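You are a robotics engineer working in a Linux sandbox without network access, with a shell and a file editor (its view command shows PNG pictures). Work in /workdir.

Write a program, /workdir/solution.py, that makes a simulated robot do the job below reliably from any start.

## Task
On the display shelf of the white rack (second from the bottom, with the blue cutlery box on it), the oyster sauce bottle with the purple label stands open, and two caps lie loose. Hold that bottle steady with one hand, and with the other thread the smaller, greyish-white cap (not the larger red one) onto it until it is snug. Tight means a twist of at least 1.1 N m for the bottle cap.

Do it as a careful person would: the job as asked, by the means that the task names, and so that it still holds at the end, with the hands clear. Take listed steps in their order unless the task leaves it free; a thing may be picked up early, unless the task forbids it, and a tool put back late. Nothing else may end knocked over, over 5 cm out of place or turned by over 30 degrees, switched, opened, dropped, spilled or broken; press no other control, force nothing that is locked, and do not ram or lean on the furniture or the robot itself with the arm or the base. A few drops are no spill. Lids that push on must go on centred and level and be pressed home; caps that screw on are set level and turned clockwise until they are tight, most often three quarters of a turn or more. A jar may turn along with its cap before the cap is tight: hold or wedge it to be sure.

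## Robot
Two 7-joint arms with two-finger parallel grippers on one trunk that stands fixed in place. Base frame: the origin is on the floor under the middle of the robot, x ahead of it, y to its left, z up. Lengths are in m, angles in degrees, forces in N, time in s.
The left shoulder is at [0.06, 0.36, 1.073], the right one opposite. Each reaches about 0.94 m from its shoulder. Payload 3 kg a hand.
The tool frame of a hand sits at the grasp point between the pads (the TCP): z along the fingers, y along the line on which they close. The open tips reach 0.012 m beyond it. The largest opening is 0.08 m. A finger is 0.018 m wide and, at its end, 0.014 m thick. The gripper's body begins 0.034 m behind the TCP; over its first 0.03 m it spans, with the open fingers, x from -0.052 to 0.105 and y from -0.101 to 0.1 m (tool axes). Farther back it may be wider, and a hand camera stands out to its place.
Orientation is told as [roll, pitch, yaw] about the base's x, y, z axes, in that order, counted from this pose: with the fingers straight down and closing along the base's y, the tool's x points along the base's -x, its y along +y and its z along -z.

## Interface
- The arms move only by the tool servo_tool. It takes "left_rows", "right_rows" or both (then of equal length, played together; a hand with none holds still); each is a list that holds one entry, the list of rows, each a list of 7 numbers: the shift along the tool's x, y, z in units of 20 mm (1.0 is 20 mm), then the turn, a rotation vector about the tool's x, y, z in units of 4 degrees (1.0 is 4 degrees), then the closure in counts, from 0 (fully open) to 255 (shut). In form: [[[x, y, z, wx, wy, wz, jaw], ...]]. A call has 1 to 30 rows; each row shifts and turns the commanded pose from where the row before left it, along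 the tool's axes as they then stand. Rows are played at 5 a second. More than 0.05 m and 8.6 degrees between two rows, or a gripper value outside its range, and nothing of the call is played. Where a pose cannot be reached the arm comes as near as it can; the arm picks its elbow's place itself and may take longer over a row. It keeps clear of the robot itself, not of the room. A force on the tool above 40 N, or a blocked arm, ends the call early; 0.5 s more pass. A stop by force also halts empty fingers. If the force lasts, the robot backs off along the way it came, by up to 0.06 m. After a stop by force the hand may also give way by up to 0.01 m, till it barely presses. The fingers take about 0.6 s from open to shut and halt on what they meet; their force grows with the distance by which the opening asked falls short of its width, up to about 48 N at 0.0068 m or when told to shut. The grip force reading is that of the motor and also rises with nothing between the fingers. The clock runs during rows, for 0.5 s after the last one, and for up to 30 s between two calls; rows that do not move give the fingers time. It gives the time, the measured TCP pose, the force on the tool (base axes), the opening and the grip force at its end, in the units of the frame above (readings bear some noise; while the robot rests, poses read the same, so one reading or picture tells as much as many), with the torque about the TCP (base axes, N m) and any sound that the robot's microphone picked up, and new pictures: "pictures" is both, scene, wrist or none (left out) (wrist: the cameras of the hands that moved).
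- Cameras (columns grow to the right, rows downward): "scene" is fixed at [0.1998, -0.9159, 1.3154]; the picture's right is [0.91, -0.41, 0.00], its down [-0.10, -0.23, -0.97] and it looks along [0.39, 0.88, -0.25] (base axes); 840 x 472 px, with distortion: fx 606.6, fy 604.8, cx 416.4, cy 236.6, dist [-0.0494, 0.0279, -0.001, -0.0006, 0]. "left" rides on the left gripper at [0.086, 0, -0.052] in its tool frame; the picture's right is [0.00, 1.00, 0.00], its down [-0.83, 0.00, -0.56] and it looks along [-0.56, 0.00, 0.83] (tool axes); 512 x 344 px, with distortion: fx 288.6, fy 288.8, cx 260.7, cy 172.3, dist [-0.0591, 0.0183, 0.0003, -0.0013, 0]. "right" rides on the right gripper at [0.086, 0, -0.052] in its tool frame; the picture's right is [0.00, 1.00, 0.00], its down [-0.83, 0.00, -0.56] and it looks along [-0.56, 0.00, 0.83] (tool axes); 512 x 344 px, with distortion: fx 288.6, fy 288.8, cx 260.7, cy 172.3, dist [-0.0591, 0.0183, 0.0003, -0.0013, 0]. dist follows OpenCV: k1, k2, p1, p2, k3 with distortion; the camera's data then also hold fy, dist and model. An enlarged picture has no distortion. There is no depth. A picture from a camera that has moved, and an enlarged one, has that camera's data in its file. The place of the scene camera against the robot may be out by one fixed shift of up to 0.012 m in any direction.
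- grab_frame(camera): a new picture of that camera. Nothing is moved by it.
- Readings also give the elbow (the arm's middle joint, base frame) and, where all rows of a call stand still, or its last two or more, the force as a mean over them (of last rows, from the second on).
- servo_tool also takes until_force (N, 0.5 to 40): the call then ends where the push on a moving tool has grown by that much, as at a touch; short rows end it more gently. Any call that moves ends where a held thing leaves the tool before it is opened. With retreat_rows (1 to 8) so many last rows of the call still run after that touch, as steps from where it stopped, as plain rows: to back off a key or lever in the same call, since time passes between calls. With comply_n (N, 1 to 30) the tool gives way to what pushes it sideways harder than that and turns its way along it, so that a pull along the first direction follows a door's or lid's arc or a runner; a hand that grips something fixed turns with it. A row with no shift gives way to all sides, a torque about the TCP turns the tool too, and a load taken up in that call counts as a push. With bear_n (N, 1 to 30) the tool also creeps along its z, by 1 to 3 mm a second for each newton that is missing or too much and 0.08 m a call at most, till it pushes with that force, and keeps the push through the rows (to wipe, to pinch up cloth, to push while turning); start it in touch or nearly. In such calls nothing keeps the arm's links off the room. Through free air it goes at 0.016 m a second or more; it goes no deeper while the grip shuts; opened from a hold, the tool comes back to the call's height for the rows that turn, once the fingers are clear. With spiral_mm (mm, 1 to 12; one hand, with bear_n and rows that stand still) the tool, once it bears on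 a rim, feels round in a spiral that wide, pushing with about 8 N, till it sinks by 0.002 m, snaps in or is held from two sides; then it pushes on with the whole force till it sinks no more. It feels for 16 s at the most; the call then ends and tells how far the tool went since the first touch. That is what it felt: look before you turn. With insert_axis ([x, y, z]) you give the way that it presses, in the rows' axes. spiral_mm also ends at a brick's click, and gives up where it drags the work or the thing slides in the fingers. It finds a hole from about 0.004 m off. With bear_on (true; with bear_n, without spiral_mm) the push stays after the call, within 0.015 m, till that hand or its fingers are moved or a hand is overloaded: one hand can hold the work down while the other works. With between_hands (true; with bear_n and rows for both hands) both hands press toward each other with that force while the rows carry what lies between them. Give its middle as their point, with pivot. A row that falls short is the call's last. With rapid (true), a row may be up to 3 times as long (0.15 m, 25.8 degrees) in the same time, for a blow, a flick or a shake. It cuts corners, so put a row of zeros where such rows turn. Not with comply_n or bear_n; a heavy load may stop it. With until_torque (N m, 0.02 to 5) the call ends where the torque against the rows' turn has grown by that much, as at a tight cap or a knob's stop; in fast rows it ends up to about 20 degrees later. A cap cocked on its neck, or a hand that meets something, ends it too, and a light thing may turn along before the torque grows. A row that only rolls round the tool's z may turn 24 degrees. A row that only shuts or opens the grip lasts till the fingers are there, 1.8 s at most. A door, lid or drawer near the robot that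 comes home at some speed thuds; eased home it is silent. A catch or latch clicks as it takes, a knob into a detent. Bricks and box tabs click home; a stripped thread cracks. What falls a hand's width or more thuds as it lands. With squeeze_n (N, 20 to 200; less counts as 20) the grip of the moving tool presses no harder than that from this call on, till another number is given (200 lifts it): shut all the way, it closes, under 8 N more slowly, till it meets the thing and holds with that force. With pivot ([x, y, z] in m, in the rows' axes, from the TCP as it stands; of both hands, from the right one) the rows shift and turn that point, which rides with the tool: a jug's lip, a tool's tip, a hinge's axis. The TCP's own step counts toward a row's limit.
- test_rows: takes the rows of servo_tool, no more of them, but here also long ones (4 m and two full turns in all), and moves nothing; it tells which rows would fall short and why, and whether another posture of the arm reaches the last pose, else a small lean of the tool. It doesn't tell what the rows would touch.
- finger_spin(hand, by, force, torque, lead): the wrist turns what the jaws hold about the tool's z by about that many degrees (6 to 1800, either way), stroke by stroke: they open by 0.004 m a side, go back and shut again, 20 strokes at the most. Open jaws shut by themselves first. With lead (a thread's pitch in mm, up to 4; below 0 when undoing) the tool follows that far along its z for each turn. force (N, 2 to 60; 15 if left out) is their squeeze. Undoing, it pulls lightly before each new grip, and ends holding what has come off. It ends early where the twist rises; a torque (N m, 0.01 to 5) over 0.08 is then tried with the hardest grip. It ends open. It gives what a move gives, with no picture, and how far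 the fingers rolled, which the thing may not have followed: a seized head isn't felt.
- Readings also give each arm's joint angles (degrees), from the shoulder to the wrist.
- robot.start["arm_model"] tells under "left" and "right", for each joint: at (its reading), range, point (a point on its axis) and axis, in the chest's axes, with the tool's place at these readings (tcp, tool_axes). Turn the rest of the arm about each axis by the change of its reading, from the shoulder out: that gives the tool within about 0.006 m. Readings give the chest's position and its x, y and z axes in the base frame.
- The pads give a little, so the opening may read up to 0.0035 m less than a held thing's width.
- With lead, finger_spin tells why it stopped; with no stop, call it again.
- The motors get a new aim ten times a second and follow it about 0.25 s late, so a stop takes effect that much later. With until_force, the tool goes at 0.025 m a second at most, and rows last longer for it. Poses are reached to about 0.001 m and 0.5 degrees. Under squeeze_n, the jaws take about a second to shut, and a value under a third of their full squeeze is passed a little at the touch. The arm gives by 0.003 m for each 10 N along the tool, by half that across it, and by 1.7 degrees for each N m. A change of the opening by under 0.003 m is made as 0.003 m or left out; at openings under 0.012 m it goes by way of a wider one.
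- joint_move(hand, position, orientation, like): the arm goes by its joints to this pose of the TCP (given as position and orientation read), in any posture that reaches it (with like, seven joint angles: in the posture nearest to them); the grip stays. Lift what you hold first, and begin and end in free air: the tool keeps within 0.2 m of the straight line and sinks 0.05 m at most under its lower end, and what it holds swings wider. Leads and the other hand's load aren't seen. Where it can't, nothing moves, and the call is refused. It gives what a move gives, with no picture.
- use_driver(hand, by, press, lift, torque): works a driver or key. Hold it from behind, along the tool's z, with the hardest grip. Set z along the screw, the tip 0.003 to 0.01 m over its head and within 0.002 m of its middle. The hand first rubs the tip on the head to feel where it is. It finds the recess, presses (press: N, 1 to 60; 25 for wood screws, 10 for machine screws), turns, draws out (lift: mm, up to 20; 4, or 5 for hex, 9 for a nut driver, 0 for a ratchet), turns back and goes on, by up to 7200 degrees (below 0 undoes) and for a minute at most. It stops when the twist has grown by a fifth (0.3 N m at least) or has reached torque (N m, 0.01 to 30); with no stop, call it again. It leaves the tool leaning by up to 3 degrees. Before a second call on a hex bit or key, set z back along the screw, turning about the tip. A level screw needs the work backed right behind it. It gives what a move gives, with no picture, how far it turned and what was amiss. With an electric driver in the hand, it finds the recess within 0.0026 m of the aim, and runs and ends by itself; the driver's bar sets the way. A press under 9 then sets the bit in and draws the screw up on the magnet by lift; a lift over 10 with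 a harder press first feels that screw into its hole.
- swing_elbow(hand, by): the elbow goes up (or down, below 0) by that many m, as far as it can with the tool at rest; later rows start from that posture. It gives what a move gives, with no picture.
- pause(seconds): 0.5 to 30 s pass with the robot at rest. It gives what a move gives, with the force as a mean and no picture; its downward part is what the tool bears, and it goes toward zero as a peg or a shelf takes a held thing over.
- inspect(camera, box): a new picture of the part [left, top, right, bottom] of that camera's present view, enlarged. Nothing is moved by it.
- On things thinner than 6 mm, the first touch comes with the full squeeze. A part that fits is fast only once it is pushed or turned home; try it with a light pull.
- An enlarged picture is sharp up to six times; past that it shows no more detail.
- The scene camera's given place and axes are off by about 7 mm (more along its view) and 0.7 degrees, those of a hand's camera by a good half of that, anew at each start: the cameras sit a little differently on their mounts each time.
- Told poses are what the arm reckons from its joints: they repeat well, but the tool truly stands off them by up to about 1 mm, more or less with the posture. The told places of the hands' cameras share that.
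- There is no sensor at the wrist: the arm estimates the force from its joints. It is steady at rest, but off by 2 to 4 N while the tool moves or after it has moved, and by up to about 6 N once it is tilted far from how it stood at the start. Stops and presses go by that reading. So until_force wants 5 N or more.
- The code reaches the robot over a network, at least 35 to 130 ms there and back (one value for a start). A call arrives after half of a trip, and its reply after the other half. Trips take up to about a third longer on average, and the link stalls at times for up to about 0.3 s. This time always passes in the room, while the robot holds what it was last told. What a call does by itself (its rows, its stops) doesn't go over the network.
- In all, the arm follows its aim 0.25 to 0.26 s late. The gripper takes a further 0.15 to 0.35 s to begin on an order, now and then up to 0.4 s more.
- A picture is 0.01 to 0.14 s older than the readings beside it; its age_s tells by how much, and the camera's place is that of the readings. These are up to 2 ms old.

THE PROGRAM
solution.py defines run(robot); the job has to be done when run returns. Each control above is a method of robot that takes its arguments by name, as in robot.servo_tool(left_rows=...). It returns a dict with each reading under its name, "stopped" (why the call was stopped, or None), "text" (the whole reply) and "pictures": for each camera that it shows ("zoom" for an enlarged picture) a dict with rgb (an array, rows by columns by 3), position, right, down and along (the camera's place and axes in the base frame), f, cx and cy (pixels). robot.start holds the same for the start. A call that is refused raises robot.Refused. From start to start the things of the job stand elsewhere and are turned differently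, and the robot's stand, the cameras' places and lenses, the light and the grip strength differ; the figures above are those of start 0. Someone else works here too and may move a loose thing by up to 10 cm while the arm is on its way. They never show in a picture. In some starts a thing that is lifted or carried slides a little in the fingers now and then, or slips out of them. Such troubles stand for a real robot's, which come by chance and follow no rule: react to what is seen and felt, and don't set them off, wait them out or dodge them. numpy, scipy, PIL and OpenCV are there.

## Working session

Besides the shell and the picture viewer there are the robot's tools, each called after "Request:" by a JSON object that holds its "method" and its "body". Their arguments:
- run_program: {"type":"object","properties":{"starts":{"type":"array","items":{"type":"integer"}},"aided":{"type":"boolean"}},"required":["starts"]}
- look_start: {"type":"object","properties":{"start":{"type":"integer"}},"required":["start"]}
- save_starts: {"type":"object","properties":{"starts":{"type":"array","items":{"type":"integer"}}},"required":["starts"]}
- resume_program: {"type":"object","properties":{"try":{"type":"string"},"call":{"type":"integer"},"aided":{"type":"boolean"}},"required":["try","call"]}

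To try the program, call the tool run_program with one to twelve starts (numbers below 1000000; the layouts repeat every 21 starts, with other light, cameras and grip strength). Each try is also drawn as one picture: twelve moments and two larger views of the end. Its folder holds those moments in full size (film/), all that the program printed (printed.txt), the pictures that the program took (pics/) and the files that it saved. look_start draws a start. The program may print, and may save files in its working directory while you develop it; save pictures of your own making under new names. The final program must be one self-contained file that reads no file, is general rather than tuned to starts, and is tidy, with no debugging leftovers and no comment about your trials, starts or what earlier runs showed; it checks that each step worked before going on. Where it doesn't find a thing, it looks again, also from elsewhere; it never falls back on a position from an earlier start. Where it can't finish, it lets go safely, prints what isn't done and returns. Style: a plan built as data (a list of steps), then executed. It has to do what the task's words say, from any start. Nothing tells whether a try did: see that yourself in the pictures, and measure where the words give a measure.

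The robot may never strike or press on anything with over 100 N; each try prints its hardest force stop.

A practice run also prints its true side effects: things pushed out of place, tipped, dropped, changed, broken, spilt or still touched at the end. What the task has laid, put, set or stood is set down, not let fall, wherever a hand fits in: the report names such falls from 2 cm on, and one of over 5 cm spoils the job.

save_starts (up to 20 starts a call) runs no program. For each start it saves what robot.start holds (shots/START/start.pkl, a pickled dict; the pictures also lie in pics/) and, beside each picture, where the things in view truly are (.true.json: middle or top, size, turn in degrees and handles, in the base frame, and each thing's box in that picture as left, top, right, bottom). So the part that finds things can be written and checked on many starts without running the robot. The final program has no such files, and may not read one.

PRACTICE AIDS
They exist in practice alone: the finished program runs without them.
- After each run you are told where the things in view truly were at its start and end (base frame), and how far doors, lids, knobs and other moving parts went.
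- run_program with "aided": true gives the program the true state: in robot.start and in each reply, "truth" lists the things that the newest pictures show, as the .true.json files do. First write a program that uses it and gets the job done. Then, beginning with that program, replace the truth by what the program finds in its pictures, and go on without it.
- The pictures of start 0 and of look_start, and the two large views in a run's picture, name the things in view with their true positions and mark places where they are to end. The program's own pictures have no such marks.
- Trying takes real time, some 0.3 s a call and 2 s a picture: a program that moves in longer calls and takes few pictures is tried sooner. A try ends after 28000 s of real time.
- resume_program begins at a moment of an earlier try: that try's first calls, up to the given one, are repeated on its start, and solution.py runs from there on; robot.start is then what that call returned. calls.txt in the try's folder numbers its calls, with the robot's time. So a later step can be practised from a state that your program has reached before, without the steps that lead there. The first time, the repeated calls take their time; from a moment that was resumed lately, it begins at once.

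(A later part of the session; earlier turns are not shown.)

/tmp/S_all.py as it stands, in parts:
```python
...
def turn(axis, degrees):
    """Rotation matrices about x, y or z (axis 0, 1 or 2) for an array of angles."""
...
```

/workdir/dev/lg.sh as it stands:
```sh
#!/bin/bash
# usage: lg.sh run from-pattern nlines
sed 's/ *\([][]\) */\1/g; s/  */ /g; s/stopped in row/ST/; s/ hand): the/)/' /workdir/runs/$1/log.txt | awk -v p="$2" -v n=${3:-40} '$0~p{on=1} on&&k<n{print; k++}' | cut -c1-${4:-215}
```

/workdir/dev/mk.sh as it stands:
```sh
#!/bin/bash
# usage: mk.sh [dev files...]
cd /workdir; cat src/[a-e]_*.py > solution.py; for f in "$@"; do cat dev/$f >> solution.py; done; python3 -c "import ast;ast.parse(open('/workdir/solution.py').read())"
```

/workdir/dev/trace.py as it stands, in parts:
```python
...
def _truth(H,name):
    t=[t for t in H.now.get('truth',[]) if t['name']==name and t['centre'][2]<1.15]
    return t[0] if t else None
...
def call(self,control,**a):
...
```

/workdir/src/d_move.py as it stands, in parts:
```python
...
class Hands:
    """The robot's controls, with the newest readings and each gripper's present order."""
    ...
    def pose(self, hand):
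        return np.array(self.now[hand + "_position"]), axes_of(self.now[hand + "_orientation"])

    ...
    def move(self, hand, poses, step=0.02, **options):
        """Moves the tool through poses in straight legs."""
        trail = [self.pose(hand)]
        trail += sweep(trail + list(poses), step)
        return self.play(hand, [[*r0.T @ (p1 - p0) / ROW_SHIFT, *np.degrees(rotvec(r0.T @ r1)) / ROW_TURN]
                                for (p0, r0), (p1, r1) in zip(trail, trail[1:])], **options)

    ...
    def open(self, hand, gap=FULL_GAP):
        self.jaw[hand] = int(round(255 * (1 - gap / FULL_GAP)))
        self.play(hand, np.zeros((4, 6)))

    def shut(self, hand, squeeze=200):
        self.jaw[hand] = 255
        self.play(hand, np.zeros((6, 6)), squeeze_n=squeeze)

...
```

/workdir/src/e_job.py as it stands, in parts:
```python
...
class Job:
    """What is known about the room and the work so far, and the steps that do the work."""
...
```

```bash
cd /workdir; cat > dev/exp7.py <<'E'
def run(robot):
    J=Job.__new__(Job); H=Hands(robot); A='right'
    def off():
        c=_truth(H,'bottle cap'); p,r=H.pose(A); d=(np.array(c['centre'])-p)@r*1000
        return '(%.0f %.0f %.0f y%.0f)'%(*d,c['yaw'])
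    H.call('grab_frame',camera=A)
    p,r=H.pose(A)
    for mode in ('fast','slow','small'):
        out=[]
        for k in range(8):
            H.shut(A,20); a=off()
            if mode=='fast': H.open(A,.06)
            elif mode=='small': H.open(A,.046)
            else:
                for g in (.037,.041,.046,.06): H.open(A,g)
            out.append(a+'>'+off())
            H.open(A,.07)
            H.move(A,[(p+r@[.003*np.cos(k*2.),.003*np.sin(k*2.),0],r@turn(2,-7.*k))])
        print(mode,' '.join(out))
E
dev/mk.sh trace.py exp7.py; for r in 020_start42 020_start43 020_start44 020_start45 020_start47; do dev/lg.sh $r "pick up the cap" 70 | grep -A1 "squeeze_n': 20}" | sed -E 's/F\[.* b \(.*\) c/c/' | head -8; done | cut -c1-150
```

```text
 56 t94 servo l{'squeeze_n': 20}[0.8689 0.0327 0.8153]gap 0.0375/0.0522 g19 c ([0.871, 0.03, 0.807], -90.0, 0) 
 57 t98 servo l[0.7813 0.0338 0.8153]gap 0.0375/0.0522 g19 c ([0.783, 0.032, 0.807], -90.0, 0) 
--
 67 t118 servo l{'squeeze_n': 20}[0.7789 0.0284 0.814]gap 0.0378/0.0525 g19 c ([0.779, 0.028, 0.807], -90.0, 0) 
 68 t120 servo l[0.779 0.0285 0.814]gap 0.0600/0.0525 g0 c ([0.779, 0.028, 0.807], -90.0, 0) 
--
 70 t125 servo l{'squeeze_n': 20}[0.7793 0.0282 0.8143]gap 0.0375/0.0525 g20 c ([0.779, 0.028, 0.807], -90.0, 0) 
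 71 t129 servo l[0.6172 0.1063 0.9294]gap 0.0378/0.0525 g21 c ([0.617, 0.106, 0.922], -98.0, 3) 
 70 t121 servo r{'squeeze_n': 20}[0.6719 0.0352 0.8146]gap 0.0377/0.0507 g17 c ([0.671, 0.035, 0.807], -90.0, 0) 
 71 t122 servo r[0.6719 0.0352 0.8146]gap 0.0596/0.0507 g0 c ([0.671, 0.035, 0.807], -90.0, 0) 
--
 73 t127 servo r{'squeeze_n': 20}[0.6718 0.0353 0.8144]gap 0.0380/0.0506 g18 c ([0.671, 0.035, 0.807], -90.0, 0) 
 74 t133 servo r[0.4132 -0.1327 0.9298]gap 0.0380/0.0506 g17 c ([0.413, -0.133, 0.923], -90.0, 0) 
 86 t138 servo r{'squeeze_n': 20}[0.599 -0.4815 0.8138]gap 0.0380/0.0520 g19 c ([0.597, -0.485, 0.807], -135.0, 0) 
 87 t140 servo r[0.599 -0.4815 0.8137]gap 0.0600/0.0520 g0 c ([0.597, -0.485, 0.807], -135.0, 0) 
--
 89 t144 servo r{'squeeze_n': 20}[0.5988 -0.4813 0.8141]gap 0.0375/0.0520 g19 c ([0.598, -0.482, 0.807], -134.0, 0) 
 90 t149 servo r[0.4174 -0.3093 0.9311]gap 0.0375/0.0520 g19 c ([0.416, -0.31, 0.924], -134.0, 1) 
 64 t107 servo r{'squeeze_n': 20}[0.8218 -0.1178 0.8146]gap 0.0377/0.0522 g18 c ([0.822, -0.119, 0.807], -90.0, 0) 
 65 t109 servo r[0.8218 -0.1177 0.8145]gap 0.0597/0.0522 g0 c ([0.822, -0.119, 0.807], -90.0, 0) 
--
 67 t114 servo r{'squeeze_n': 20}[0.8212 -0.118 0.8147]gap 0.0375/0.0522 g18 c ([0.822, -0.118, 0.807], -90.0, 0) 
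 68 t120 servo r[0.5694 -0.2018 0.9308]gap 0.0375/0.0522 g19 c ([0.57, -0.202, 0.923], -90.0, 0) 
 69 t121 servo r{'squeeze_n': 20}[0.7724 -0.0665 0.8141]gap 0.0378/0.0506 g19 c ([0.772, -0.066, 0.807], -90.0, 0) 
 70 t123 servo r[0.7725 -0.0665 0.814]gap 0.0598/0.0506 g0 c ([0.772, -0.066, 0.807], -90.0, 0) 
--
 72 t127 servo r{'squeeze_n': 20}[0.7723 -0.0664 0.8151]gap 0.0374/0.0506 g19 c ([0.772, -0.066, 0.807], -90.0, 0) 
 73 t132 servo r[0.5146 -0.1725 0.9294]gap 0.0372/0.0506 g19 c ([0.514, -0.172, 0.919], -92.0, 0) 
```

Request:
{"method": "resume_program", "body": {"try": "020_start46", "call": 65, "aided": true}}

```text
start 46: the program ran to its end; ended at 340 s after 121 calls; force stops 0; side effects: oyster was pushed out of place; oyster is still touched; picture: runs/021_start46/film.png
truly, at the start (base frame, m): oyster sauce bottle middle [0.696, -0.163, 0.89], turned -74.0 degrees; magnetic price tag middle [0.597, 0.132, 1.215], turned -90.0 degrees; magnetic price tag middle [0.597, 0.014, 1.215], turned -90.0 degrees; magnetic price tag middle [0.597, 0.25, 1.215], turned -90.0 degrees; magnetic price tag middle [0.597, -0.34, 1.215], turned -90.0 degrees; magnetic price tag middle [0.597, -0.154, 1.215], turned -90.0 degrees; dark soy sauce bottle middle [0.688, 0.135, 1.357], turned -89.0 degrees; magnetic price tag middle [0.597, -0.458, 1.215], turned -90.0 degrees; rice vinegar bottle middle [0.684, 0.01, 1.357], turned -77.0 degrees; light soy sauce bottle middle [0.685, 0.246, 1.357], turned -77.0 degrees; sugar jar middle [0.689, -0.341, 1.283], turned -88.0 degrees; oyster sauce bottle middle [0.683, -0.221, 1.326], turned -89.0 degrees; oyster sauce bottle middle [0.686, -0.108, 1.326], turned -100.0 degrees; jar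 lid middle [0.689, -0.341, 1.324], turned -88.0 degrees; dark soy sauce bottle middle [0.795, 0.129, 1.357], turned -92.0 degrees; msg seasoning jar middle [0.683, -0.458, 1.307], turned -85.0 degrees
truly, at the end (base frame, m): oyster sauce bottle middle [0.45, 0.098, 0.931], turned 9.0 degrees; bottle cap middle [0.719, 0.035, 0.807], turned -90.0 degrees; magnetic price tag middle [0.597, 0.052, 0.772], turned -90.0 degrees; bottle cap middle [0.889, -0.086, 0.831], turned 150.0 degrees; cutlery box middle [0.786, 0.276, 0.831], turned -85.0 degrees; display cutlery box lid middle [0.786, 0.276, 0.868], turned to -0.0 degrees (shut 0.0, open 110.0); light soy sauce bottle middle [0.833, -0.184, 0.831], turned 150.0 degrees; jar lid middle [0.67, -0.25, 0.81], turned -90.0 degrees; magnetic price tag middle [0.597, -0.232, 0.762], turned -90.0 degrees; magnetic price tag middle [0.597, 0.25, 1.215], turned -90.0 degrees; sugar jar middle [0.75, -0.376, 0.847], turned -92.0 degrees; jar lid middle [0.75, -0.376, 0.888], turned -92.0 degrees; magnetic price tag middle [0.597, -0.154, 1.215], turned -90.0 degrees; wok middle [0.761, 0.21, 0.438], turned -90.0 degrees
truly, parts that move: display cutlery box lid turns from 0 (shut) to 110 (open) degrees: -0 at the start, -0 to -0 on the way, -0 at the end
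fast (-2 -0 8 y-90)>(-2 7 8 y-90) (-4 -1 8 y-90)>(-4 -1 8 y-90) (-1 -1 8 y-91)>(-1 -1 8 y-91) (-1 0 8 y-90)>(-1 0 8 y-90) (-5 0 7 y-90)>(-5 0 8 y-90) (-1 0 8 y-91)>(-1 0 8 y-91) (-1 0 8 y-90)>(-2 5 8 y-90) (-6 0 7 y-90)>(-6 0 7 y-90)
slow (-1 0 8 y-90)>(-2 -0 8 y-90) (-4 0 9 y-91)>(-5 -0 8 y-91) (1 -1 8 y-91)>(1 -1 8 y-91) (0 0 8 y-90)>(0 -0 8 y-90) (-4 0 8 y-91)>(-4 0 8 y-91) (-0 -1 8 y-91)>(0 1 8 y-91) (-0 -1 8 y-90)>(0 -0 8 y-90) (-4 0 8 y-90)>(-4 -0 7 y-90)
small (0 -0 8 y-91)>(0 -0 8 y-91) (-2 -1 8 y-91)>(-2 -1 8 y-91) (1 -1 9 y-92)>(1 -1 9 y-92) (2 -0 7 y-91)>(2 -0 7 y-91) (-2 0 8 y-91)>(-2 3 8 y-91) (3 -1 8 y-91)>(3 -0 8 y-91) (1 -1 8 y-90)>(1 -1 8 y-90) (-3 -0 8 y-90)>(-3 -0 8 y-90)
```

```bash
cd /workdir; ls; ls dev runs | head -100; wc -l src/*; cat dev/mk.sh
```

```text
dev
pics
runs
shots
solution.py
src
start0
dev:
draw.py
exp1.py
exp2.py
exp3.py
exp4.py
exp5.py
exp6.py
exp7.py
exp_common.py
kin.py
known.py
layouts.json
lg.sh
load.py
m.png
m.py
mk.sh
mont.py
mont2.py
ns.py
ns2.py
ortho.png
ortho.py
ortho_p.py
ov.py
racks.py
rp.py
scene_0.png
scene_12.png
scene_16.png
scene_20.png
scene_4.png
scene_8.png
sph.py
sv.py
t1.py
t10.py
t11.py
t2.py
t3.py
t4.py
t5.py
t6.py
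t7.py
t8.py
t9.py
tdeep.py
tplan.py
trace.py
tsee.py
tw.py
tw2.py
wrist_0.png
wrist_14.png
wrist_7.png

runs:
003_start0
004_start0
005_start0
006_start5
007_start5
008_start5
009_start5
010_start5
011_start5
012_start5
013_start5
014_start21
014_start23
015_start22
015_start24
015_start25
015_start26
015_start27
015_start28
015_start29
015_start30
015_start31
015_start32
016_start33
016_start34
016_start35
016_start36
016_start37
016_start38
016_start39
016_start40
016_start41
017_start5
018_start5
019_start5
020_start42
020_start43
020_start44
020_start45
020_start46
020_start47
021_start46
  217 src/a_geom.py
  423 src/b_plan.py
  322 src/c_see.py
   75 src/d_move.py
  468 src/e_job.py
 1505 total
#!/bin/bash
# usage: mk.sh [dev files...]
cd /workdir; cat src/[a-e]_*.py > solution.py; for f in "$@"; do cat dev/$f >> solution.py; done; python3 -c "import ast;ast.parse(open('/workdir/solution.py').read())"
```

```bash
cd /workdir; cat src/a_geom.py src/d_move.py
```

```text
"""Screws the small grey cap onto the open oyster sauce bottle on the display shelf.

The shelf above leaves no room for an upright hand over the bottle. So one hand (the
worker) brings the bottle out by its neck and gives it to the other (the holder), which
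holds it steady while the worker fetches the cap and screws it on. Then the worker takes
the bottle back and stands it where it stood.
"""
from types import SimpleNamespace

import cv2
import numpy as np
from scipy import ndimage, optimize
from scipy.spatial.transform import Rotation

# ---------------------------------------------------------------- sizes (m)
SHELF_Z = 0.800          # top of the display shelf
BEAM_FOOT_Z = 0.750      # lower edge of its front beam
CEILING_Z = 1.186        # lower edge of the next shelf
BAY_WIDTH = 1.12         # between the front posts
BAY_DEPTH = 0.49
BOTTLE_RADIUS, BOTTLE_HEIGHT = 0.027, 0.181
NECK_GRIP = 0.170        # heights on the bottle at which the hands take it
BODY_GRIP = 0.060
CAP_RADIUS, CAP_HEIGHT = 0.019, 0.014
PAD_AHEAD = 0.003        # the middle of the pads lies this far beyond the TCP
FULL_GAP = 0.08

X, Y, UP = np.eye(3)
OTHER = {"left": "right", "right": "left"}


class Trouble(Exception):
    """A step did not work and cannot be made good."""


# ---------------------------------------------------------------- poses
def turn(axis, degrees):
    """Rotation matrices about x, y or z (axis 0, 1 or 2) for an array of angles."""
    angle = np.radians(degrees)
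    i, j = (axis + 1) % 3, (axis + 2) % 3
    out = np.zeros(np.shape(angle) + (3, 3))
    out[..., axis, axis] = 1
    out[..., i, i] = out[..., j, j] = np.cos(angle)
    out[..., j, i] = np.sin(angle)
    out[..., i, j] = -out[..., j, i]
    return out


def apply(rot, vec):
    return (rot @ np.asarray(vec, float)[..., None])[..., 0]


def transposed(rot):
    return np.swapaxes(rot, -1, -2)


def unit(vec):
    return vec / np.linalg.norm(vec, axis=-1, keepdims=True)


def wrap(degrees):
    return (degrees + 180) % 360 - 180


def rotvec(rot):
    return Rotation.from_matrix(rot.reshape(-1, 3, 3)).as_rotvec().reshape(rot.shape[:-1])


def from_rotvec(vec):
    return Rotation.from_rotvec(vec.reshape(-1, 3)).as_matrix().reshape(vec.shape + (3,))


def heading_of(yaw):
    return turn(2, yaw)[..., 0]


def bearing(vec):
    return np.degrees(np.arctan2(vec[..., 1], vec[..., 0]))


def aimed(yaw, dip):
    """Tool axes with the fingers pointing along yaw and dip degrees down, camera on top."""
    return turn(2, yaw) @ turn(1, dip) @ np.array([[0.0, 0, 1], [0, -1, 0], [1, 0, 0]])


FINGERS_DOWN = np.diag([-1.0, 1, -1])


def axes_of(orientation):
    roll, pitch, yaw = orientation
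    return turn(2, yaw) @ turn(1, pitch) @ turn(0, roll) @ FINGERS_DOWN


def orientation_of(axes):
    rot = axes @ FINGERS_DOWN
    yaw = bearing(rot[:, 0]) if np.hypot(rot[0, 0], rot[1, 0]) > 1e-6 else 0.0
    rest = turn(2, -yaw) @ rot
    roll, pitch = np.degrees([np.arctan2(-rest[1, 2], rest[1, 1]), np.arctan2(-rest[2, 0], rest[0, 0])])
    return [float(roll), float(pitch), float(yaw)]


def sweep(poses, step=0.02, swing=5.0):
    """Poses (place, axes) in small steps along straight legs; the first pose is left out."""
    out = []
    for (p0, r0), (p1, r1) in zip(poses, poses[1:]):
        spin = rotvec(transposed(r0) @ r1)
        size = max(np.linalg.norm(p1 - p0, axis=-1).max() / step,
                   np.degrees(np.linalg.norm(spin, axis=-1).max()) / swing)
        count = max(1, int(np.ceil(size)))
        out += [(p0 + (p1 - p0) * t, r0 @ from_rotvec(spin * t)) for t in np.arange(1, count + 1) / count]
    return out


# ---------------------------------------------------------------- the arms
UPPER_ARM = np.array([0.0825, 0, 0.316])
FOREARM = np.array([-0.0825, 0, 0.384])
WRIST_OFFSET, HAND_LENGTH = 0.088, 0.207
STRAIGHT_ELBOW = np.degrees(np.arctan(0.0825 / 0.316) + np.arctan(0.0825 / 0.384))

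# Balls that cover an arm, as link, x, y, z, radius.
BALLS = np.array(
    [(1, 0, 0, 0, .07), (1, 0, .07, 0, .062), (1, 0, 0, .08, .062), (1, 0, 0, .16, .06),
     (2, -.0825, 0, -.09, .06), (2, -.04, .03, -.04, .06), (2, 0, .06, 0, .06),
     (3, 0, 0, 0, .058), (3, 0, -.06, 0, .06), (3, -.065, -.025, .04, .06), (3, -.0825, 0, .1, .06),
     (4, 0, 0, -.22, .06), (4, 0, .04, -.17, .05), (4, 0, .075, -.12, .038), (4, 0, .085, -.07, .042),
     (4, 0, .08, 0, .054), (4, 0, .03, 0, .054),
     (5, 0, 0, 0, .056), (5, -.045, 0, -.01, .05), (5, -.088, 0, -.04, .052), (5, -.088, 0, .02, .048),
     (6, 0, 0, -.135, .048), (6, 0, -.066, -.125, .028), (6, 0, .065, -.115, .022),
     (6, .098, 0, -.069, .026), (6, .06, 0, -.09, .014), (6, -.036, 0, -.056, .021)]
    + [(6, 0, y, z, .026) for y in np.linspace(-.079, .079, 6) for z in (-.058, -.08)]
    + [(6, 0, y, -.018, .012) for y in (-.052, .052)])
BALL_LINK, BALL_RADIUS = BALLS[:, 0].astype(int), BALLS[:, 4]
BALL_SLACK = np.where(BALL_LINK == 6, 0.008, 0.0)   # the hand's way is known better than the arm's


class Arm:
    """Kinematics of one arm. Postures are arrays of seven joint readings in degrees."""

    def __init__(self, hand, start):
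        model = start["arm_model"][hand]
        self.hand = hand
        self.mirror = 1 if hand == "right" else -1
        self.shoulder = np.array(start["chest position"]) + model["point"][0]
        self.low, self.high = np.array(model["range"]).T

    def links(self, q):
        """Origins and axes of the seven links; the last is the tool."""
        q = np.asarray(q, float)
        rots = []
        for k in range(7):
            joint = turn(1, q[..., k]) if k % 2 else turn(2, self.mirror * q[..., k])
            rots.append(rots[-1] @ joint if rots else joint)
        elbow = self.shoulder + rots[2] @ UPPER_ARM
        wrist = elbow + rots[3] @ FOREARM
        tcp = wrist - WRIST_OFFSET * rots[5][..., 0] + HAND_LENGTH * rots[6][..., 2]
        shoulder = np.broadcast_to(self.shoulder, elbow.shape)
        return np.stack([shoulder, shoulder, elbow, elbow, wrist, wrist, tcp], -2), np.stack(rots, -3)

    def tool(self, q):
        origins, rots = self.links(q)
        return origins[..., 6, :], rots[..., 6, :, :]

    def balls(self, q):
        origins, rots = self.links(q)
        return origins[..., BALL_LINK, :] + apply(rots[..., BALL_LINK, :, :], BALLS[:, 1:4])

    def postures(self, places, axes, spacing=10.0):
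        """All postures for these tool poses, and for each the number of its pose."""
        last = np.arange(self.low[6] + 4, self.high[6], spacing)
        which = np.repeat(np.arange(len(places)), len(last))
        q7 = np.tile(last, len(places))
        r6 = axes[which] @ turn(2, -self.mirror * q7)
        wrist = places[which] - HAND_LENGTH * r6[..., 2] + WRIST_OFFSET * r6[..., 0]
        back = apply(transposed(r6), self.shoulder - wrist)
        a, b = np.linalg.norm(UPPER_ARM), np.linalg.norm(FOREARM)
        found = []
        with np.errstate(invalid="ignore"):
            q4 = STRAIGHT_ELBOW + np.degrees(np.arccos(((back ** 2).sum(-1) - a * a - b * b) / (2 * a * b)))
            seen = -(turn(1, -q4) @ UPPER_ARM + FOREARM)
            spread = np.arccos(seen[:, 2] / np.hypot(back[:, 0], back[:, 2]))
            for wrist_side in (1, -1):
                q6 = wrap(np.degrees(np.arctan2(-back[:, 0], back[:, 2]) + wrist_side * spread) - 90) + 90
                q5 = wrap(np.where(seen[:, 0] < 0, 180, 0) - bearing(apply(turn(1, q6), back)))
                r3 = r6 @ turn(1, -q6) @ turn(2, -q5) @ turn(1, -q4)
                for side in (1, -1):
                    q1 = bearing(side * r3[:, :, 2])
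                    q2 = side * np.degrees(np.arccos(r3[:, 2, 2]))
                    q3 = bearing(side * r3[:, 2, :] * [-1, 1, 1])
                    m = self.mirror
                    found.append(np.stack([m * q1, q2, m * q3, q4, m * q5, q6, q7], -1))
        q, which = np.concatenate(found), np.tile(which, 4)
        good = ((q > self.low) & (q < self.high)).all(-1)
        return q[good], which[good]

    def follow(self, q, poses):
        """The postures that the servo goes through along these poses, and its worst miss."""
        q = np.array(q, float)
        trail, miss = [q], 0.0
        sign = np.where(np.arange(7) % 2, 1, self.mirror)[:, None]
        for place, axes in poses:
            for _ in range(3):
                origins, rots = self.links(q)
                tcp = origins[..., 6, :]
                error = np.concatenate([place - tcp, rotvec(axes @ transposed(rots[..., 6, :, :]))], -1)
                pins = np.stack([rots[..., k, :, 1 if k % 2 else 2] for k in range(7)], -2) * sign
                pivots = origins[..., [0, 0, 0, 3, 4, 4, 6], :]
                rates = np.concatenate([np.cross(pins, tcp[..., None, :] - pivots), pins], -1)
                push = np.linalg.solve(transposed(rates) @ rates + 1e-5 * np.eye(6), error[..., None])
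                q = q + np.clip(np.degrees(rates @ push)[..., 0], -30, 30)
            miss = np.maximum(miss, np.linalg.norm(error, axis=-1))
            trail.append(q)
        return np.stack(trail, -2), miss

    def ease(self, q):
        """How far postures are from joint stops and full stretch: 1 is ample, 0 is at the limit."""
        stops = np.minimum(q - self.low, self.high - q).min(-1)
        return np.minimum(stops / 14, (q[..., 3] - STRAIGHT_ELBOW) / 22)


# ---------------------------------------------------------------- driving the robot
ROW_SHIFT, ROW_TURN, MOST_ROWS = 0.02, 4.0, 30


class Hands:
    """The robot's controls, with the newest readings and each gripper's present order."""

    def __init__(self, robot):
        self.robot = robot
        self.now = dict(robot.start)
        self.jaw = {"left": 0, "right": 0}

    def call(self, control, **arguments):
        try:
            reply = getattr(self.robot, control)(**arguments)
        except self.robot.Refused as refusal:
            raise Trouble(f"{control} was refused: {refusal}") from refusal
        self.now.update(reply)
        return reply

    def pose(self, hand):
        return np.array(self.now[hand + "_position"]), axes_of(self.now[hand + "_orientation"])

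    def posture(self, hand):
        return np.array(self.now[hand + "_joint angles"])

    def gap(self, hand):
        return self.now[hand + "_finger_gap"]

    def torque(self, hand):
        return np.array(self.now[hand + "_torque"])

    def play(self, hand, rows, **options):
        """Plays rows without their jaw values; tells why the tool was stopped, if it was."""
        rows = [[float(value) for value in row] + [self.jaw[hand]] for row in rows]
        for first in range(0, len(rows), MOST_ROWS):
            stopped = self.call("servo_tool", **{hand + "_rows": [rows[first:first + MOST_ROWS]]}, **options)["stopped"]
            if stopped:
                return stopped
        return None

    def move(self, hand, poses, step=0.02, **options):
        """Moves the tool through poses in straight legs."""
        trail = [self.pose(hand)]
        trail += sweep(trail + list(poses), step)
        return self.play(hand, [[*r0.T @ (p1 - p0) / ROW_SHIFT, *np.degrees(rotvec(r0.T @ r1)) / ROW_TURN]
                                for (p0, r0), (p1, r1) in zip(trail, trail[1:])], **options)

    def roll(self, hand, degrees, step=20.0, rests=0, **options):
        """Turns the tool about its own axis, clockwise as it looks."""
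        count = int(abs(degrees) / step) + 1
        return self.play(hand, [[0] * 5 + [degrees / count / ROW_TURN]] * count + [[0] * 6] * rests, **options)

    def open(self, hand, gap=FULL_GAP):
        self.jaw[hand] = int(round(255 * (1 - gap / FULL_GAP)))
        self.play(hand, np.zeros((4, 6)))

    def shut(self, hand, squeeze=200):
        self.jaw[hand] = 255
        self.play(hand, np.zeros((6, 6)), squeeze_n=squeeze)

    def jump(self, arm, q):
        """Goes by the joints to posture q, in short legs so that the way stays as planned."""
        start = self.posture(arm.hand)
        count = int(np.abs(q - start).max() / 50) + 1
        for k in range(1, count + 1):
            like = start + (q - start) * k / count
            place, axes = arm.tool(like)
            stopped = self.call("joint_move", hand=arm.hand, position=place.tolist(),
                                orientation=orientation_of(axes), like=like.tolist())["stopped"]
            if stopped:
                return stopped
        return None
```

```bash
cd /workdir; cat src/e_job.py
```

```text
# ---------------------------------------------------------------- the steps of the job
HIGH, LOW = (1.2, 72), (0.93, 45)      # height and dip of a hand that looks into the bay
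STATIONS = [("left", 0.42, LOW), ("right", -0.08, HIGH), ("right", -0.12, LOW), ("right", -0.25, HIGH),
            ("right", -0.42, HIGH), ("right", -0.42, LOW), ("left", 0.12, LOW), ("left", 0.08, HIGH),
            ("left", 0.25, HIGH), ("left", 0.42, HIGH)]
GAPS = {"neck": (0.027, 0.036), "body": (0.046, 0.057), "cap": (0.033, 0.042)}
WRIST_SWEEP = (-185.0, 95.0)           # the part of the last joint's range that is used for turning
CAP_DROP = 0.014                       # a cap taken from the shelf has its lower rim this far beyond the TCP
ENTERED = 0.006                        # a cap that sinks this far past the rim is over the neck
RING = heading_of(np.arange(0, 360, 60.0))[:, :2]
HOPS = 0.0013 * np.concatenate([[[0, 0]], RING, [[0, 0]], RING + np.roll(RING, 1, 0), 2 * RING])
TIGHT, AMPLY_TIGHT = 1.1, 1.4          # N m
CAPPED_GRIP = 0.004                    # the capped bottle is taken this much higher than the open one


def angle_between(a, b):
    return np.degrees(np.arctan2(np.linalg.norm(np.cross(a, b)), a @ b))


def swing_onto(a, b):
    """The shortest rotation that turns the direction a into b."""
    return from_rotvec(np.cross(a, b) / np.sinc(angle_between(a, b) / 180))


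class Job:
    """What is known about the room and the work so far, and the steps that do the work."""

    def __init__(self, robot):
        self.hands = Hands(robot)
        self.arms = {hand: Arm(hand, robot.start) for hand in OTHER}
        pictures = robot.start["pictures"]
        self.shifts = {hand: mount_shift(pictures[hand], self.hands.pose(hand)) for hand in OTHER}
        self.views = [View(pictures[hand], self.shifts[hand]) for hand in OTHER]
        self.scene = View(pictures["scene"], fingers=False)
        self.rack = self.planner = self.team = self.worker = self.holder = None
        self.foot = self.cap = None            # where the bottle and the cap were found on the shelf
        self.bottle_is = self.cap_is = "on the shelf"
        self.in_holder = None                  # the bottle's mouth and axis in the holder's tool frame
        self.cap_way = self.entry = None
        self.way_back = []                     # poses by which the worker came to where it is
        self.surveys = 0

    # ------------------------------------------------------------ moving and looking
    def look(self, hand):
        return View(self.hands.call("grab_frame", camera=hand)["pictures"][hand], self.shifts[hand])

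    def holds(self, hand, part):
        return GAPS[part][0] < self.hands.gap(hand) < GAPS[part][1]

    def mouth(self):
        """The held bottle's mouth and axis."""
        place, axes = self.hands.pose(self.holder)
        return place + axes @ self.in_holder[0], axes @ self.in_holder[1]

    def note_mouth(self, mouth, up):
        place, axes = self.hands.pose(self.holder)
        self.in_holder = (mouth - place) @ axes, up @ axes

    def obstacles(self, hand, other_posture=None):
        """The other arm, and the bottle if that arm holds it."""
        other = OTHER[hand]
        body = self.planner.body(other, self.hands.posture(other) if other_posture is None else other_posture)
        if self.bottle_is == "in the holder":
            return joined(body, bottle_balls(self.mouth()[0] - BOTTLE_HEIGHT * UP))
        return body

    def path(self, hand, q, other_posture=None):
        return self.planner.route(hand, self.hands.posture(hand), q, self.obstacles(hand, other_posture))

    def travel(self, hand, path):
        if path is None:
            raise Trouble(f"the {hand} arm has no clear way")
        for q in path[1:]:
            stopped = self.hands.jump(self.arms[hand], q)
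            if stopped:
                raise Trouble(stopped)

    def glide(self, hand, poses, step=0.02):
        stopped = self.hands.move(hand, poses, step)
        if stopped or np.linalg.norm(self.hands.pose(hand)[0] - poses[-1][0]) > 0.006:
            raise Trouble(stopped or f"the {hand} hand fell short of its aim")

    def advance(self, poses, step=0.02):
        """Moves the worker on, keeping note of the way back."""
        before = [self.hands.pose(self.worker)] + list(poses[:-1])
        try:
            self.glide(self.worker, poses, step)
        except Trouble:
            here = self.hands.pose(self.worker)[0]
            before = before[:1 + np.argmin([np.linalg.norm(place - here) for place, _ in before])]
            raise
        finally:
            self.way_back = before[::-1] + self.way_back

    def withdraw(self):
        """Takes the worker back the way it came."""
        way, self.way_back = self.way_back, []
        if way:
            self.glide(self.worker, way)

    def tour(self, hands):
        """Pictures of the bay from stations before it; each new tour stands a little elsewhere."""
        aside = (0, 0.07, -0.07)[self.surveys % 3]
        self.surveys += 1
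        views = []
        for hand, across, (height, dip) in STATIONS:
            hand = hand if hand in hands else OTHER[hand]
            spot = self.rack.axes @ [self.rack.origin @ self.rack.axes[:, 0] - 0.1, across + aside, height]
            q = self.planner.station(hand, self.hands.posture(hand), spot, dip, self.obstacles(hand))
            path = None if q is None else self.path(hand, q)
            if path:
                self.travel(hand, path)
                views.append(self.look(hand))
        if len(views) < 2:
            raise Trouble("there is no room to look at the shelf")
        return views

    def wrist_room(self, way):
        """How far the worker's wrist can still roll: clockwise for way 1, back for way -1."""
        mirror = self.arms[self.worker].mirror
        return mirror * (WRIST_SWEEP[int(way * mirror > 0)] - self.hands.posture(self.worker)[6])

    # ------------------------------------------------------------ finding
    def find_rack(self):
        yaw = find_yaw(self.views)
        front = find_front(self.views + [self.scene], yaw)
        if front is None:
            for hand in OTHER:
                place, axes = self.hands.pose(hand)
                self.glide(hand, [(place - 0.04 * X, axes @ turn(2, -25 * self.arms[hand].mirror))])
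                self.views.append(self.look(hand))
            raise Trouble("the rack's front was not seen")
        self.rack = Rack(yaw, front, 5.0)
        self.planner = Planner(self.arms, self.rack)

    def back_off(self):
        """Draws each hand straight away from the rack till it has room to move freely."""
        for hand in OTHER:
            q, (place, axes) = self.hands.posture(hand), self.hands.pose(hand)
            way = [(place - by * self.rack.axes[:, 0], axes) for by in np.arange(0, 0.13, 0.02)]
            trail, _ = self.arms[hand].follow(q, way)
            best = np.minimum(self.planner.score(hand, trail[1:], self.obstacles(hand)), 1.3).argmax()
            if best:
                self.glide(hand, [way[best]])

    def survey(self):
        self.withdraw()
        views = self.tour(OTHER)
        yaw = find_yaw(views)
        front = find_front(views, yaw)
        left = None if front is None else find_left_post(views + [self.scene], yaw, front)
        if left is None:
            raise Trouble("the rack's posts were not seen")
        rack = Rack(yaw, front, left)
        self.foot, self.cap = find_bottle(views, rack), find_cap(views, rack)
        if self.foot is None or self.cap is None:
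            raise Trouble(f"the {'bottle' if self.foot is None else 'grey cap'} was not seen on the shelf")
        rack.fill(find_clutter(views, rack, self.foot), self.cap)
        self.rack, self.planner = rack, Planner(self.arms, rack)

    # ------------------------------------------------------------ the bottle
    def take_places(self):
        team = self.planner.teamwork(self.foot, self.cap)
        if team is None:
            raise Trouble("no way was found to bring the bottle out")
        self.team, self.worker, self.holder = team, team.worker, team.holder
        waiting = team.hold.away[-1]
        self.entry = self.planner.retreat(self.worker, team.carry, self.planner.body(self.holder, waiting))
        goals = {self.holder: waiting, self.worker: self.entry.q}
        for first in goals:
            paths = self.path(first, goals[first]), self.path(OTHER[first], goals[OTHER[first]], goals[first])
            if all(paths):
                break
        self.travel(first, paths[0] if all(paths) else None)
        self.travel(OTHER[first], paths[1])

    def reach_bottle(self):
        """Goes up to the bottle's neck in short stages, looking each time whether it still stands there."""
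        poses = self.team.carry.poses
        grip = poses[0]
        way = sweep(self.entry.poses[::-1] + [backed(grip, STAND_OFF), backed(grip, 0.05)])
        views = []
        while way:
            limit = min(np.linalg.norm(self.hands.pose(self.worker)[0] - grip[0]), 0.3) - 0.055
            count = max(1, next((k for k, pose in enumerate(way) if np.linalg.norm(pose[0] - grip[0]) < limit), len(way)))
            self.advance(way[:count])
            way = way[count:]
            views.append(self.look(self.worker))
            seen = find_bottle(views[-1:], self.rack)
            if seen is None and not way or seen is not None and np.linalg.norm(seen - self.foot) > 0.022:
                raise Trouble("the bottle is no longer where it was")
        shift, self.foot = seen - self.foot, seen
        poses[:-1] = [(place + shift, axes) for place, axes in poses[:-1]]
        self.advance([backed(poses[0], 0.04), poses[0]], 0.01)

    def bring_bottle(self):
        poses = self.team.carry.poses
        self.hands.shut(self.worker)
        if not self.holds(self.worker, "neck"):
            self.hands.open(self.worker)
            raise Trouble("the fingers did not find the bottle's neck")
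        self.hands.move(self.worker, poses[1:2], 0.005)
        if not self.holds(self.worker, "neck"):
            self.hands.open(self.worker)
            raise Trouble("the bottle slipped from the fingers")
        self.bottle_is, self.way_back = "in the worker", []
        self.advance(poses[2:])

    def hand_over(self):
        hold, neck = self.team.hold.pose, self.team.carry.poses[-1]
        self.glide(self.holder, [hold], 0.01)
        self.hands.shut(self.holder)
        if not self.holds(self.holder, "body"):
            self.hands.open(self.holder)
            self.glide(self.holder, [backed(hold, STAND_OFF)])
            raise Trouble("the holding hand did not get the bottle")
        self.note_mouth(self.team.bench + BOTTLE_HEIGHT * UP, UP)
        self.hands.open(self.worker)
        self.bottle_is, self.way_back = "in the holder", []
        self.glide(self.worker, [backed(neck, STAND_OFF)])

    def hover(self):
        """Brings the upright worker over the held bottle."""
        mouth = self.team.bench + BOTTLE_HEIGHT * UP
        place, axes = self.hands.pose(self.worker)
        if axes[2, 2] > -0.98 or np.linalg.norm(place - mouth) > 0.1:
            self.travel(self.worker, self.path(self.worker, self.team.screw.q))
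        place, axes = self.hands.pose(self.worker)
        axes = swing_onto(axes[:, 2], -UP) @ axes
        self.glide(self.worker, [(place * [1, 1, 0] + (mouth + HOVER) * UP, axes), (mouth + HOVER * UP, axes)], 0.01)
        self.way_back = []

    def true_up(self):
        """Measures the held bottle from four sides and has the holder stand it upright at the bench."""
        aim = self.team.bench + BOTTLE_HEIGHT * UP
        for _ in range(3):
            self.hover()
            views = []
            for share in (None, 1 / 3, 1 / 2, 1):
                self.hands.roll(self.worker, self.wrist_room(1) if share is None else share * self.wrist_room(-1), rests=2)
                views.append(self.look(self.worker))
            place, axes = self.hands.pose(self.holder)
            seen = find_held_bottle(views, place + PAD_AHEAD * axes[:, 2], self.mouth()[0], self.cap_is == "on the bottle")
            if seen is None:
                raise Trouble("the held bottle was not seen")
            self.note_mouth(*seen)
            mouth, up = seen
            if angle_between(up, UP) < 2 and np.linalg.norm(mouth - aim) < 0.005:
                return
            swing = swing_onto(up, UP)
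            self.glide(self.holder, [(aim - swing @ (mouth - place), swing @ axes)], 0.005)
        raise Trouble("the bottle does not stay upright in the holding hand")

    # ------------------------------------------------------------ the cap
    def seek_cap(self):
        """Looks for the cap anew, unless its place is known."""
        self.withdraw()
        if self.cap is None:
            self.cap = find_cap(self.tour([self.worker]), self.rack)
        if self.cap is None:
            raise Trouble("the grey cap was not seen on the shelf")

    def reach_cap(self):
        """Goes over the cap and looks at it; gives the pose in which to grip it."""
        cap, self.cap = self.cap, None
        for way in self.planner.any_cap_ways(self.worker, cap, self.obstacles(self.worker)):
            path = self.path(self.worker, way.q)
            if path:
                break
        else:
            raise Trouble("no way was found to the cap")
        self.cap_way = way
        self.travel(self.worker, path)
        self.advance(way.poses[-2:0:-1])
        seen = find_cap([self.look(self.worker)], self.rack, cap)
        if seen is None or np.linalg.norm(seen - cap) > 0.02:
            raise Trouble("the cap is no longer where it was")
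        return cap_pose(seen, way.poses[0][1])

    def pinch_cap(self):
        self.hands.shut(self.worker, 20)
        if not self.holds(self.worker, "cap"):
            self.hands.open(self.worker)
            raise Trouble("the fingers did not get the cap")

    def take_cap(self):
        """Takes the cap after two grips at right angles, which bring it onto the tool's axis."""
        grip = self.reach_cap()
        quarter, avoid = self.cap_way.quarter, self.obstacles(self.worker)
        nearer = None if quarter else self.planner.cap_move(self.worker, self.hands.posture(self.worker), grip, avoid)
        if nearer is None and grip[1][2, 2] > -0.999:
            raise Trouble("the cap cannot be taken level")
        self.advance([raised(grip, 0.03)], 0.01)
        self.glide(self.worker, [grip], 0.01)
        self.way_back.insert(0, raised(grip, 0.03))
        if quarter:
            self.hands.roll(self.worker, quarter)
            self.pinch_cap()
            self.hands.open(self.worker, 0.06)
            self.hands.roll(self.worker, -quarter)
        self.pinch_cap()
        if nearer is not None:
            there = cap_pose(nearer, grip[1])
            self.hands.move(self.worker, [raised(grip, 0.02), raised(there, 0.02), there], 0.01)
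            self.hands.open(self.worker)
            self.way_back = [raised(there, 0.035)] + self.cap_way.poses[2:]
            self.cap = nearer
            self.withdraw()
            return self.take_cap()
        self.cap_way.poses[0], self.cap_is = grip, "in the worker"
        self.withdraw()
        self.check_cap()

    def check_cap(self):
        if not self.holds(self.worker, "cap"):
            self.cap_is = "on the shelf"
            self.hands.open(self.worker)
            raise Trouble("the cap slipped from the fingers")

    def over_mouth(self, height, offset=(0, 0)):
        """The worker's pose on the bottle's axis, this high over the mouth."""
        mouth, up = self.mouth()
        axes = self.hands.pose(self.worker)[1]
        axes = swing_onto(axes[:, 2], -up) @ axes
        return mouth + height * up + axes[:, :2] @ offset, axes

    def set_cap(self):
        """Lowers the cap onto the mouth; where it lands on the rim, lifts it and tries a little aside."""
        self.check_cap()
        depths = []
        for offset in HOPS:
            self.glide(self.worker, [self.over_mouth(CAP_DROP + 0.006, offset)], 0.01)
            self.hands.move(self.worker, [self.over_mouth(CAP_DROP - 0.016, offset)], 0.002, until_force=6)
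            self.check_cap()
            mouth, up = self.mouth()
            depth = CAP_DROP - (self.hands.pose(self.worker)[0] - mouth) @ up
            if depth > (np.median(depths) if len(depths) > 2 else 0.0005) + ENTERED:
                self.cap_is = "on the bottle"
                return
            depths.append(depth)
            self.glide(self.worker, [self.over_mouth(CAP_DROP + 0.006, offset)], 0.005)
        raise Trouble("the cap does not go over the neck")

    def regrip(self, roll, squeeze):
        self.hands.open(self.worker, 0.05)
        self.hands.roll(self.worker, roll)
        self.glide(self.worker, [self.over_mouth(0)], 0.005)
        self.hands.shut(self.worker, squeeze)
        if not self.holds(self.worker, "cap"):
            raise Trouble("the fingers did not get the cap on the bottle")

    def run_down(self):
        """Turns the cap clockwise under a light push till it meets its seat."""
        for _ in range(6):
            if self.hands.roll(self.worker, self.wrist_room(1), 10, bear_n=5, until_torque=0.35):
                return
            self.regrip(self.wrist_room(-1), 20)
        raise Trouble("the cap turns without end")

    def twist(self):
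        """The twist between the hands about the bottle's axis."""
        return (self.hands.torque(self.worker) - self.hands.torque(self.holder)) @ self.mouth()[1] / 2

    def tighten(self):
        """Turns the cap in short strokes of the hardest grip, closing along the holder's fingers."""
        peaks = []
        while len(peaks) < 14 and sum(peak > 0.6 for peak in peaks) < 4:
            across = bearing(self.hands.pose(self.worker)[1][:, 1]) - bearing(self.hands.pose(self.holder)[1][:, 2])
            rolls = (across - 25) % 180 + np.arange(-360, 181, 180)
            fitting = rolls[(rolls > self.wrist_room(-1) - 5) & (rolls < self.wrist_room(1) - 50)]
            self.regrip(min(fitting, key=abs), 200)
            twists = []
            while len(twists) < 13 and self.holds(self.worker, "cap"):
                self.hands.roll(self.worker, 4, rests=2)
                twists.append(self.twist())
                if twists[-1] > AMPLY_TIGHT:
                    return
            peaks.append(max(twists))
        if max(peaks) < TIGHT:
            raise Trouble(f"the twist reached only {max(peaks):.2f} N m")

    # ------------------------------------------------------------ putting things back
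    def free_worker(self):
        """Lets go of the cap: on the bottle, or else back on the shelf."""
        self.withdraw()
        if self.cap_is == "in the worker":
            self.travel(self.worker, self.path(self.worker, self.cap_way.q))
            self.advance(self.cap_way.poses[-2::-1])
            self.cap_is = "on the shelf"
        if self.bottle_is == "in the holder":
            self.hands.open(self.worker)
            self.withdraw()

    def take_back(self):
        if self.bottle_is != "in the holder":
            return
        self.true_up()
        capped = self.cap_is == "on the bottle"
        neck = raised(self.team.carry.poses[-1], CAPPED_GRIP * capped)
        self.travel(self.worker, self.path(self.worker, self.team.carry.away[-1]))
        self.advance([backed(neck, 0.05), neck], 0.01)
        self.hands.shut(self.worker)
        if not self.holds(self.worker, "cap" if capped else "neck"):
            self.hands.open(self.worker)
            raise Trouble("the working hand did not get the bottle back")
        self.hands.open(self.holder)
        self.bottle_is = "in the worker"
        self.way_back = [raised(pose, CAPPED_GRIP * capped) for pose in self.team.carry.poses[-2:0:-1]]
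        self.glide(self.holder, [backed(self.hands.pose(self.holder), STAND_OFF)])

    def stand_back(self):
        if self.bottle_is != "in the worker":
            return
        self.withdraw()
        self.hands.move(self.worker, [raised(self.hands.pose(self.worker), -LIFT - 0.006)], 0.002, until_force=8)
        self.hands.open(self.worker)
        self.bottle_is = "on the shelf"
        self.glide(self.worker, [backed(self.hands.pose(self.worker), STAND_OFF)], 0.01)
        self.way_back = list(self.entry.poses)
        if find_bottle([self.look(self.worker)], self.rack, capped=True) is None:
            raise Trouble("the bottle was not seen standing")


# Each step: what it does, how, and the step from which to try again if it fails.
WORK = [("find the rack", Job.find_rack, "find the rack"),
        ("draw the hands back from the rack", Job.back_off, None),
        ("find the bottle and the cap", Job.survey, "find the bottle and the cap"),
        ("bring the arms into place", Job.take_places, "find the bottle and the cap"),
        ("reach for the bottle", Job.reach_bottle, "find the bottle and the cap"),
        ("bring the bottle out", Job.bring_bottle, "find the bottle and the cap"),
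        ("hold the bottle steady", Job.hand_over, "hold the bottle steady"),
        ("find the cap", Job.seek_cap, "find the cap"),
        ("pick up the cap", Job.take_cap, "find the cap"),
        ("hold the bottle upright under the cap", Job.true_up, "hold the bottle upright under the cap"),
        ("set the cap on the bottle", Job.set_cap, "hold the bottle upright under the cap"),
        ("run the cap down its thread", Job.run_down, None),
        ("tighten the cap", Job.tighten, None)]
TIDYING = [("let go of the cap", Job.free_worker, "let go of the cap"),
           ("take the bottle back", Job.take_back, "let go of the cap"),
           ("stand the bottle in its place", Job.stand_back, None),
           ("take the hands clear", Job.withdraw, None)]
MOST_SETBACKS = 7


def execute(job, steps):
    """Does the steps in their order; gives the names of those that are not done."""
    names = [name for name, _, _ in steps]
    index = setbacks = 0
    while index < len(steps):
        name, action, again = steps[index]
        try:
            action(job)
            index += 1
        except Trouble as trouble:
            print(f"Could not {name}: {trouble}")
            setbacks += 1
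            if again is None or setbacks > MOST_SETBACKS:
                break
            index = names.index(again)
    return names[index:]


def run(robot):
    job = Job(robot)
    undone = execute(job, WORK) + execute(job, TIDYING)
    print("Not done: " + "; ".join(undone) if undone else "The cap is tight and the bottle stands in its place.")
```

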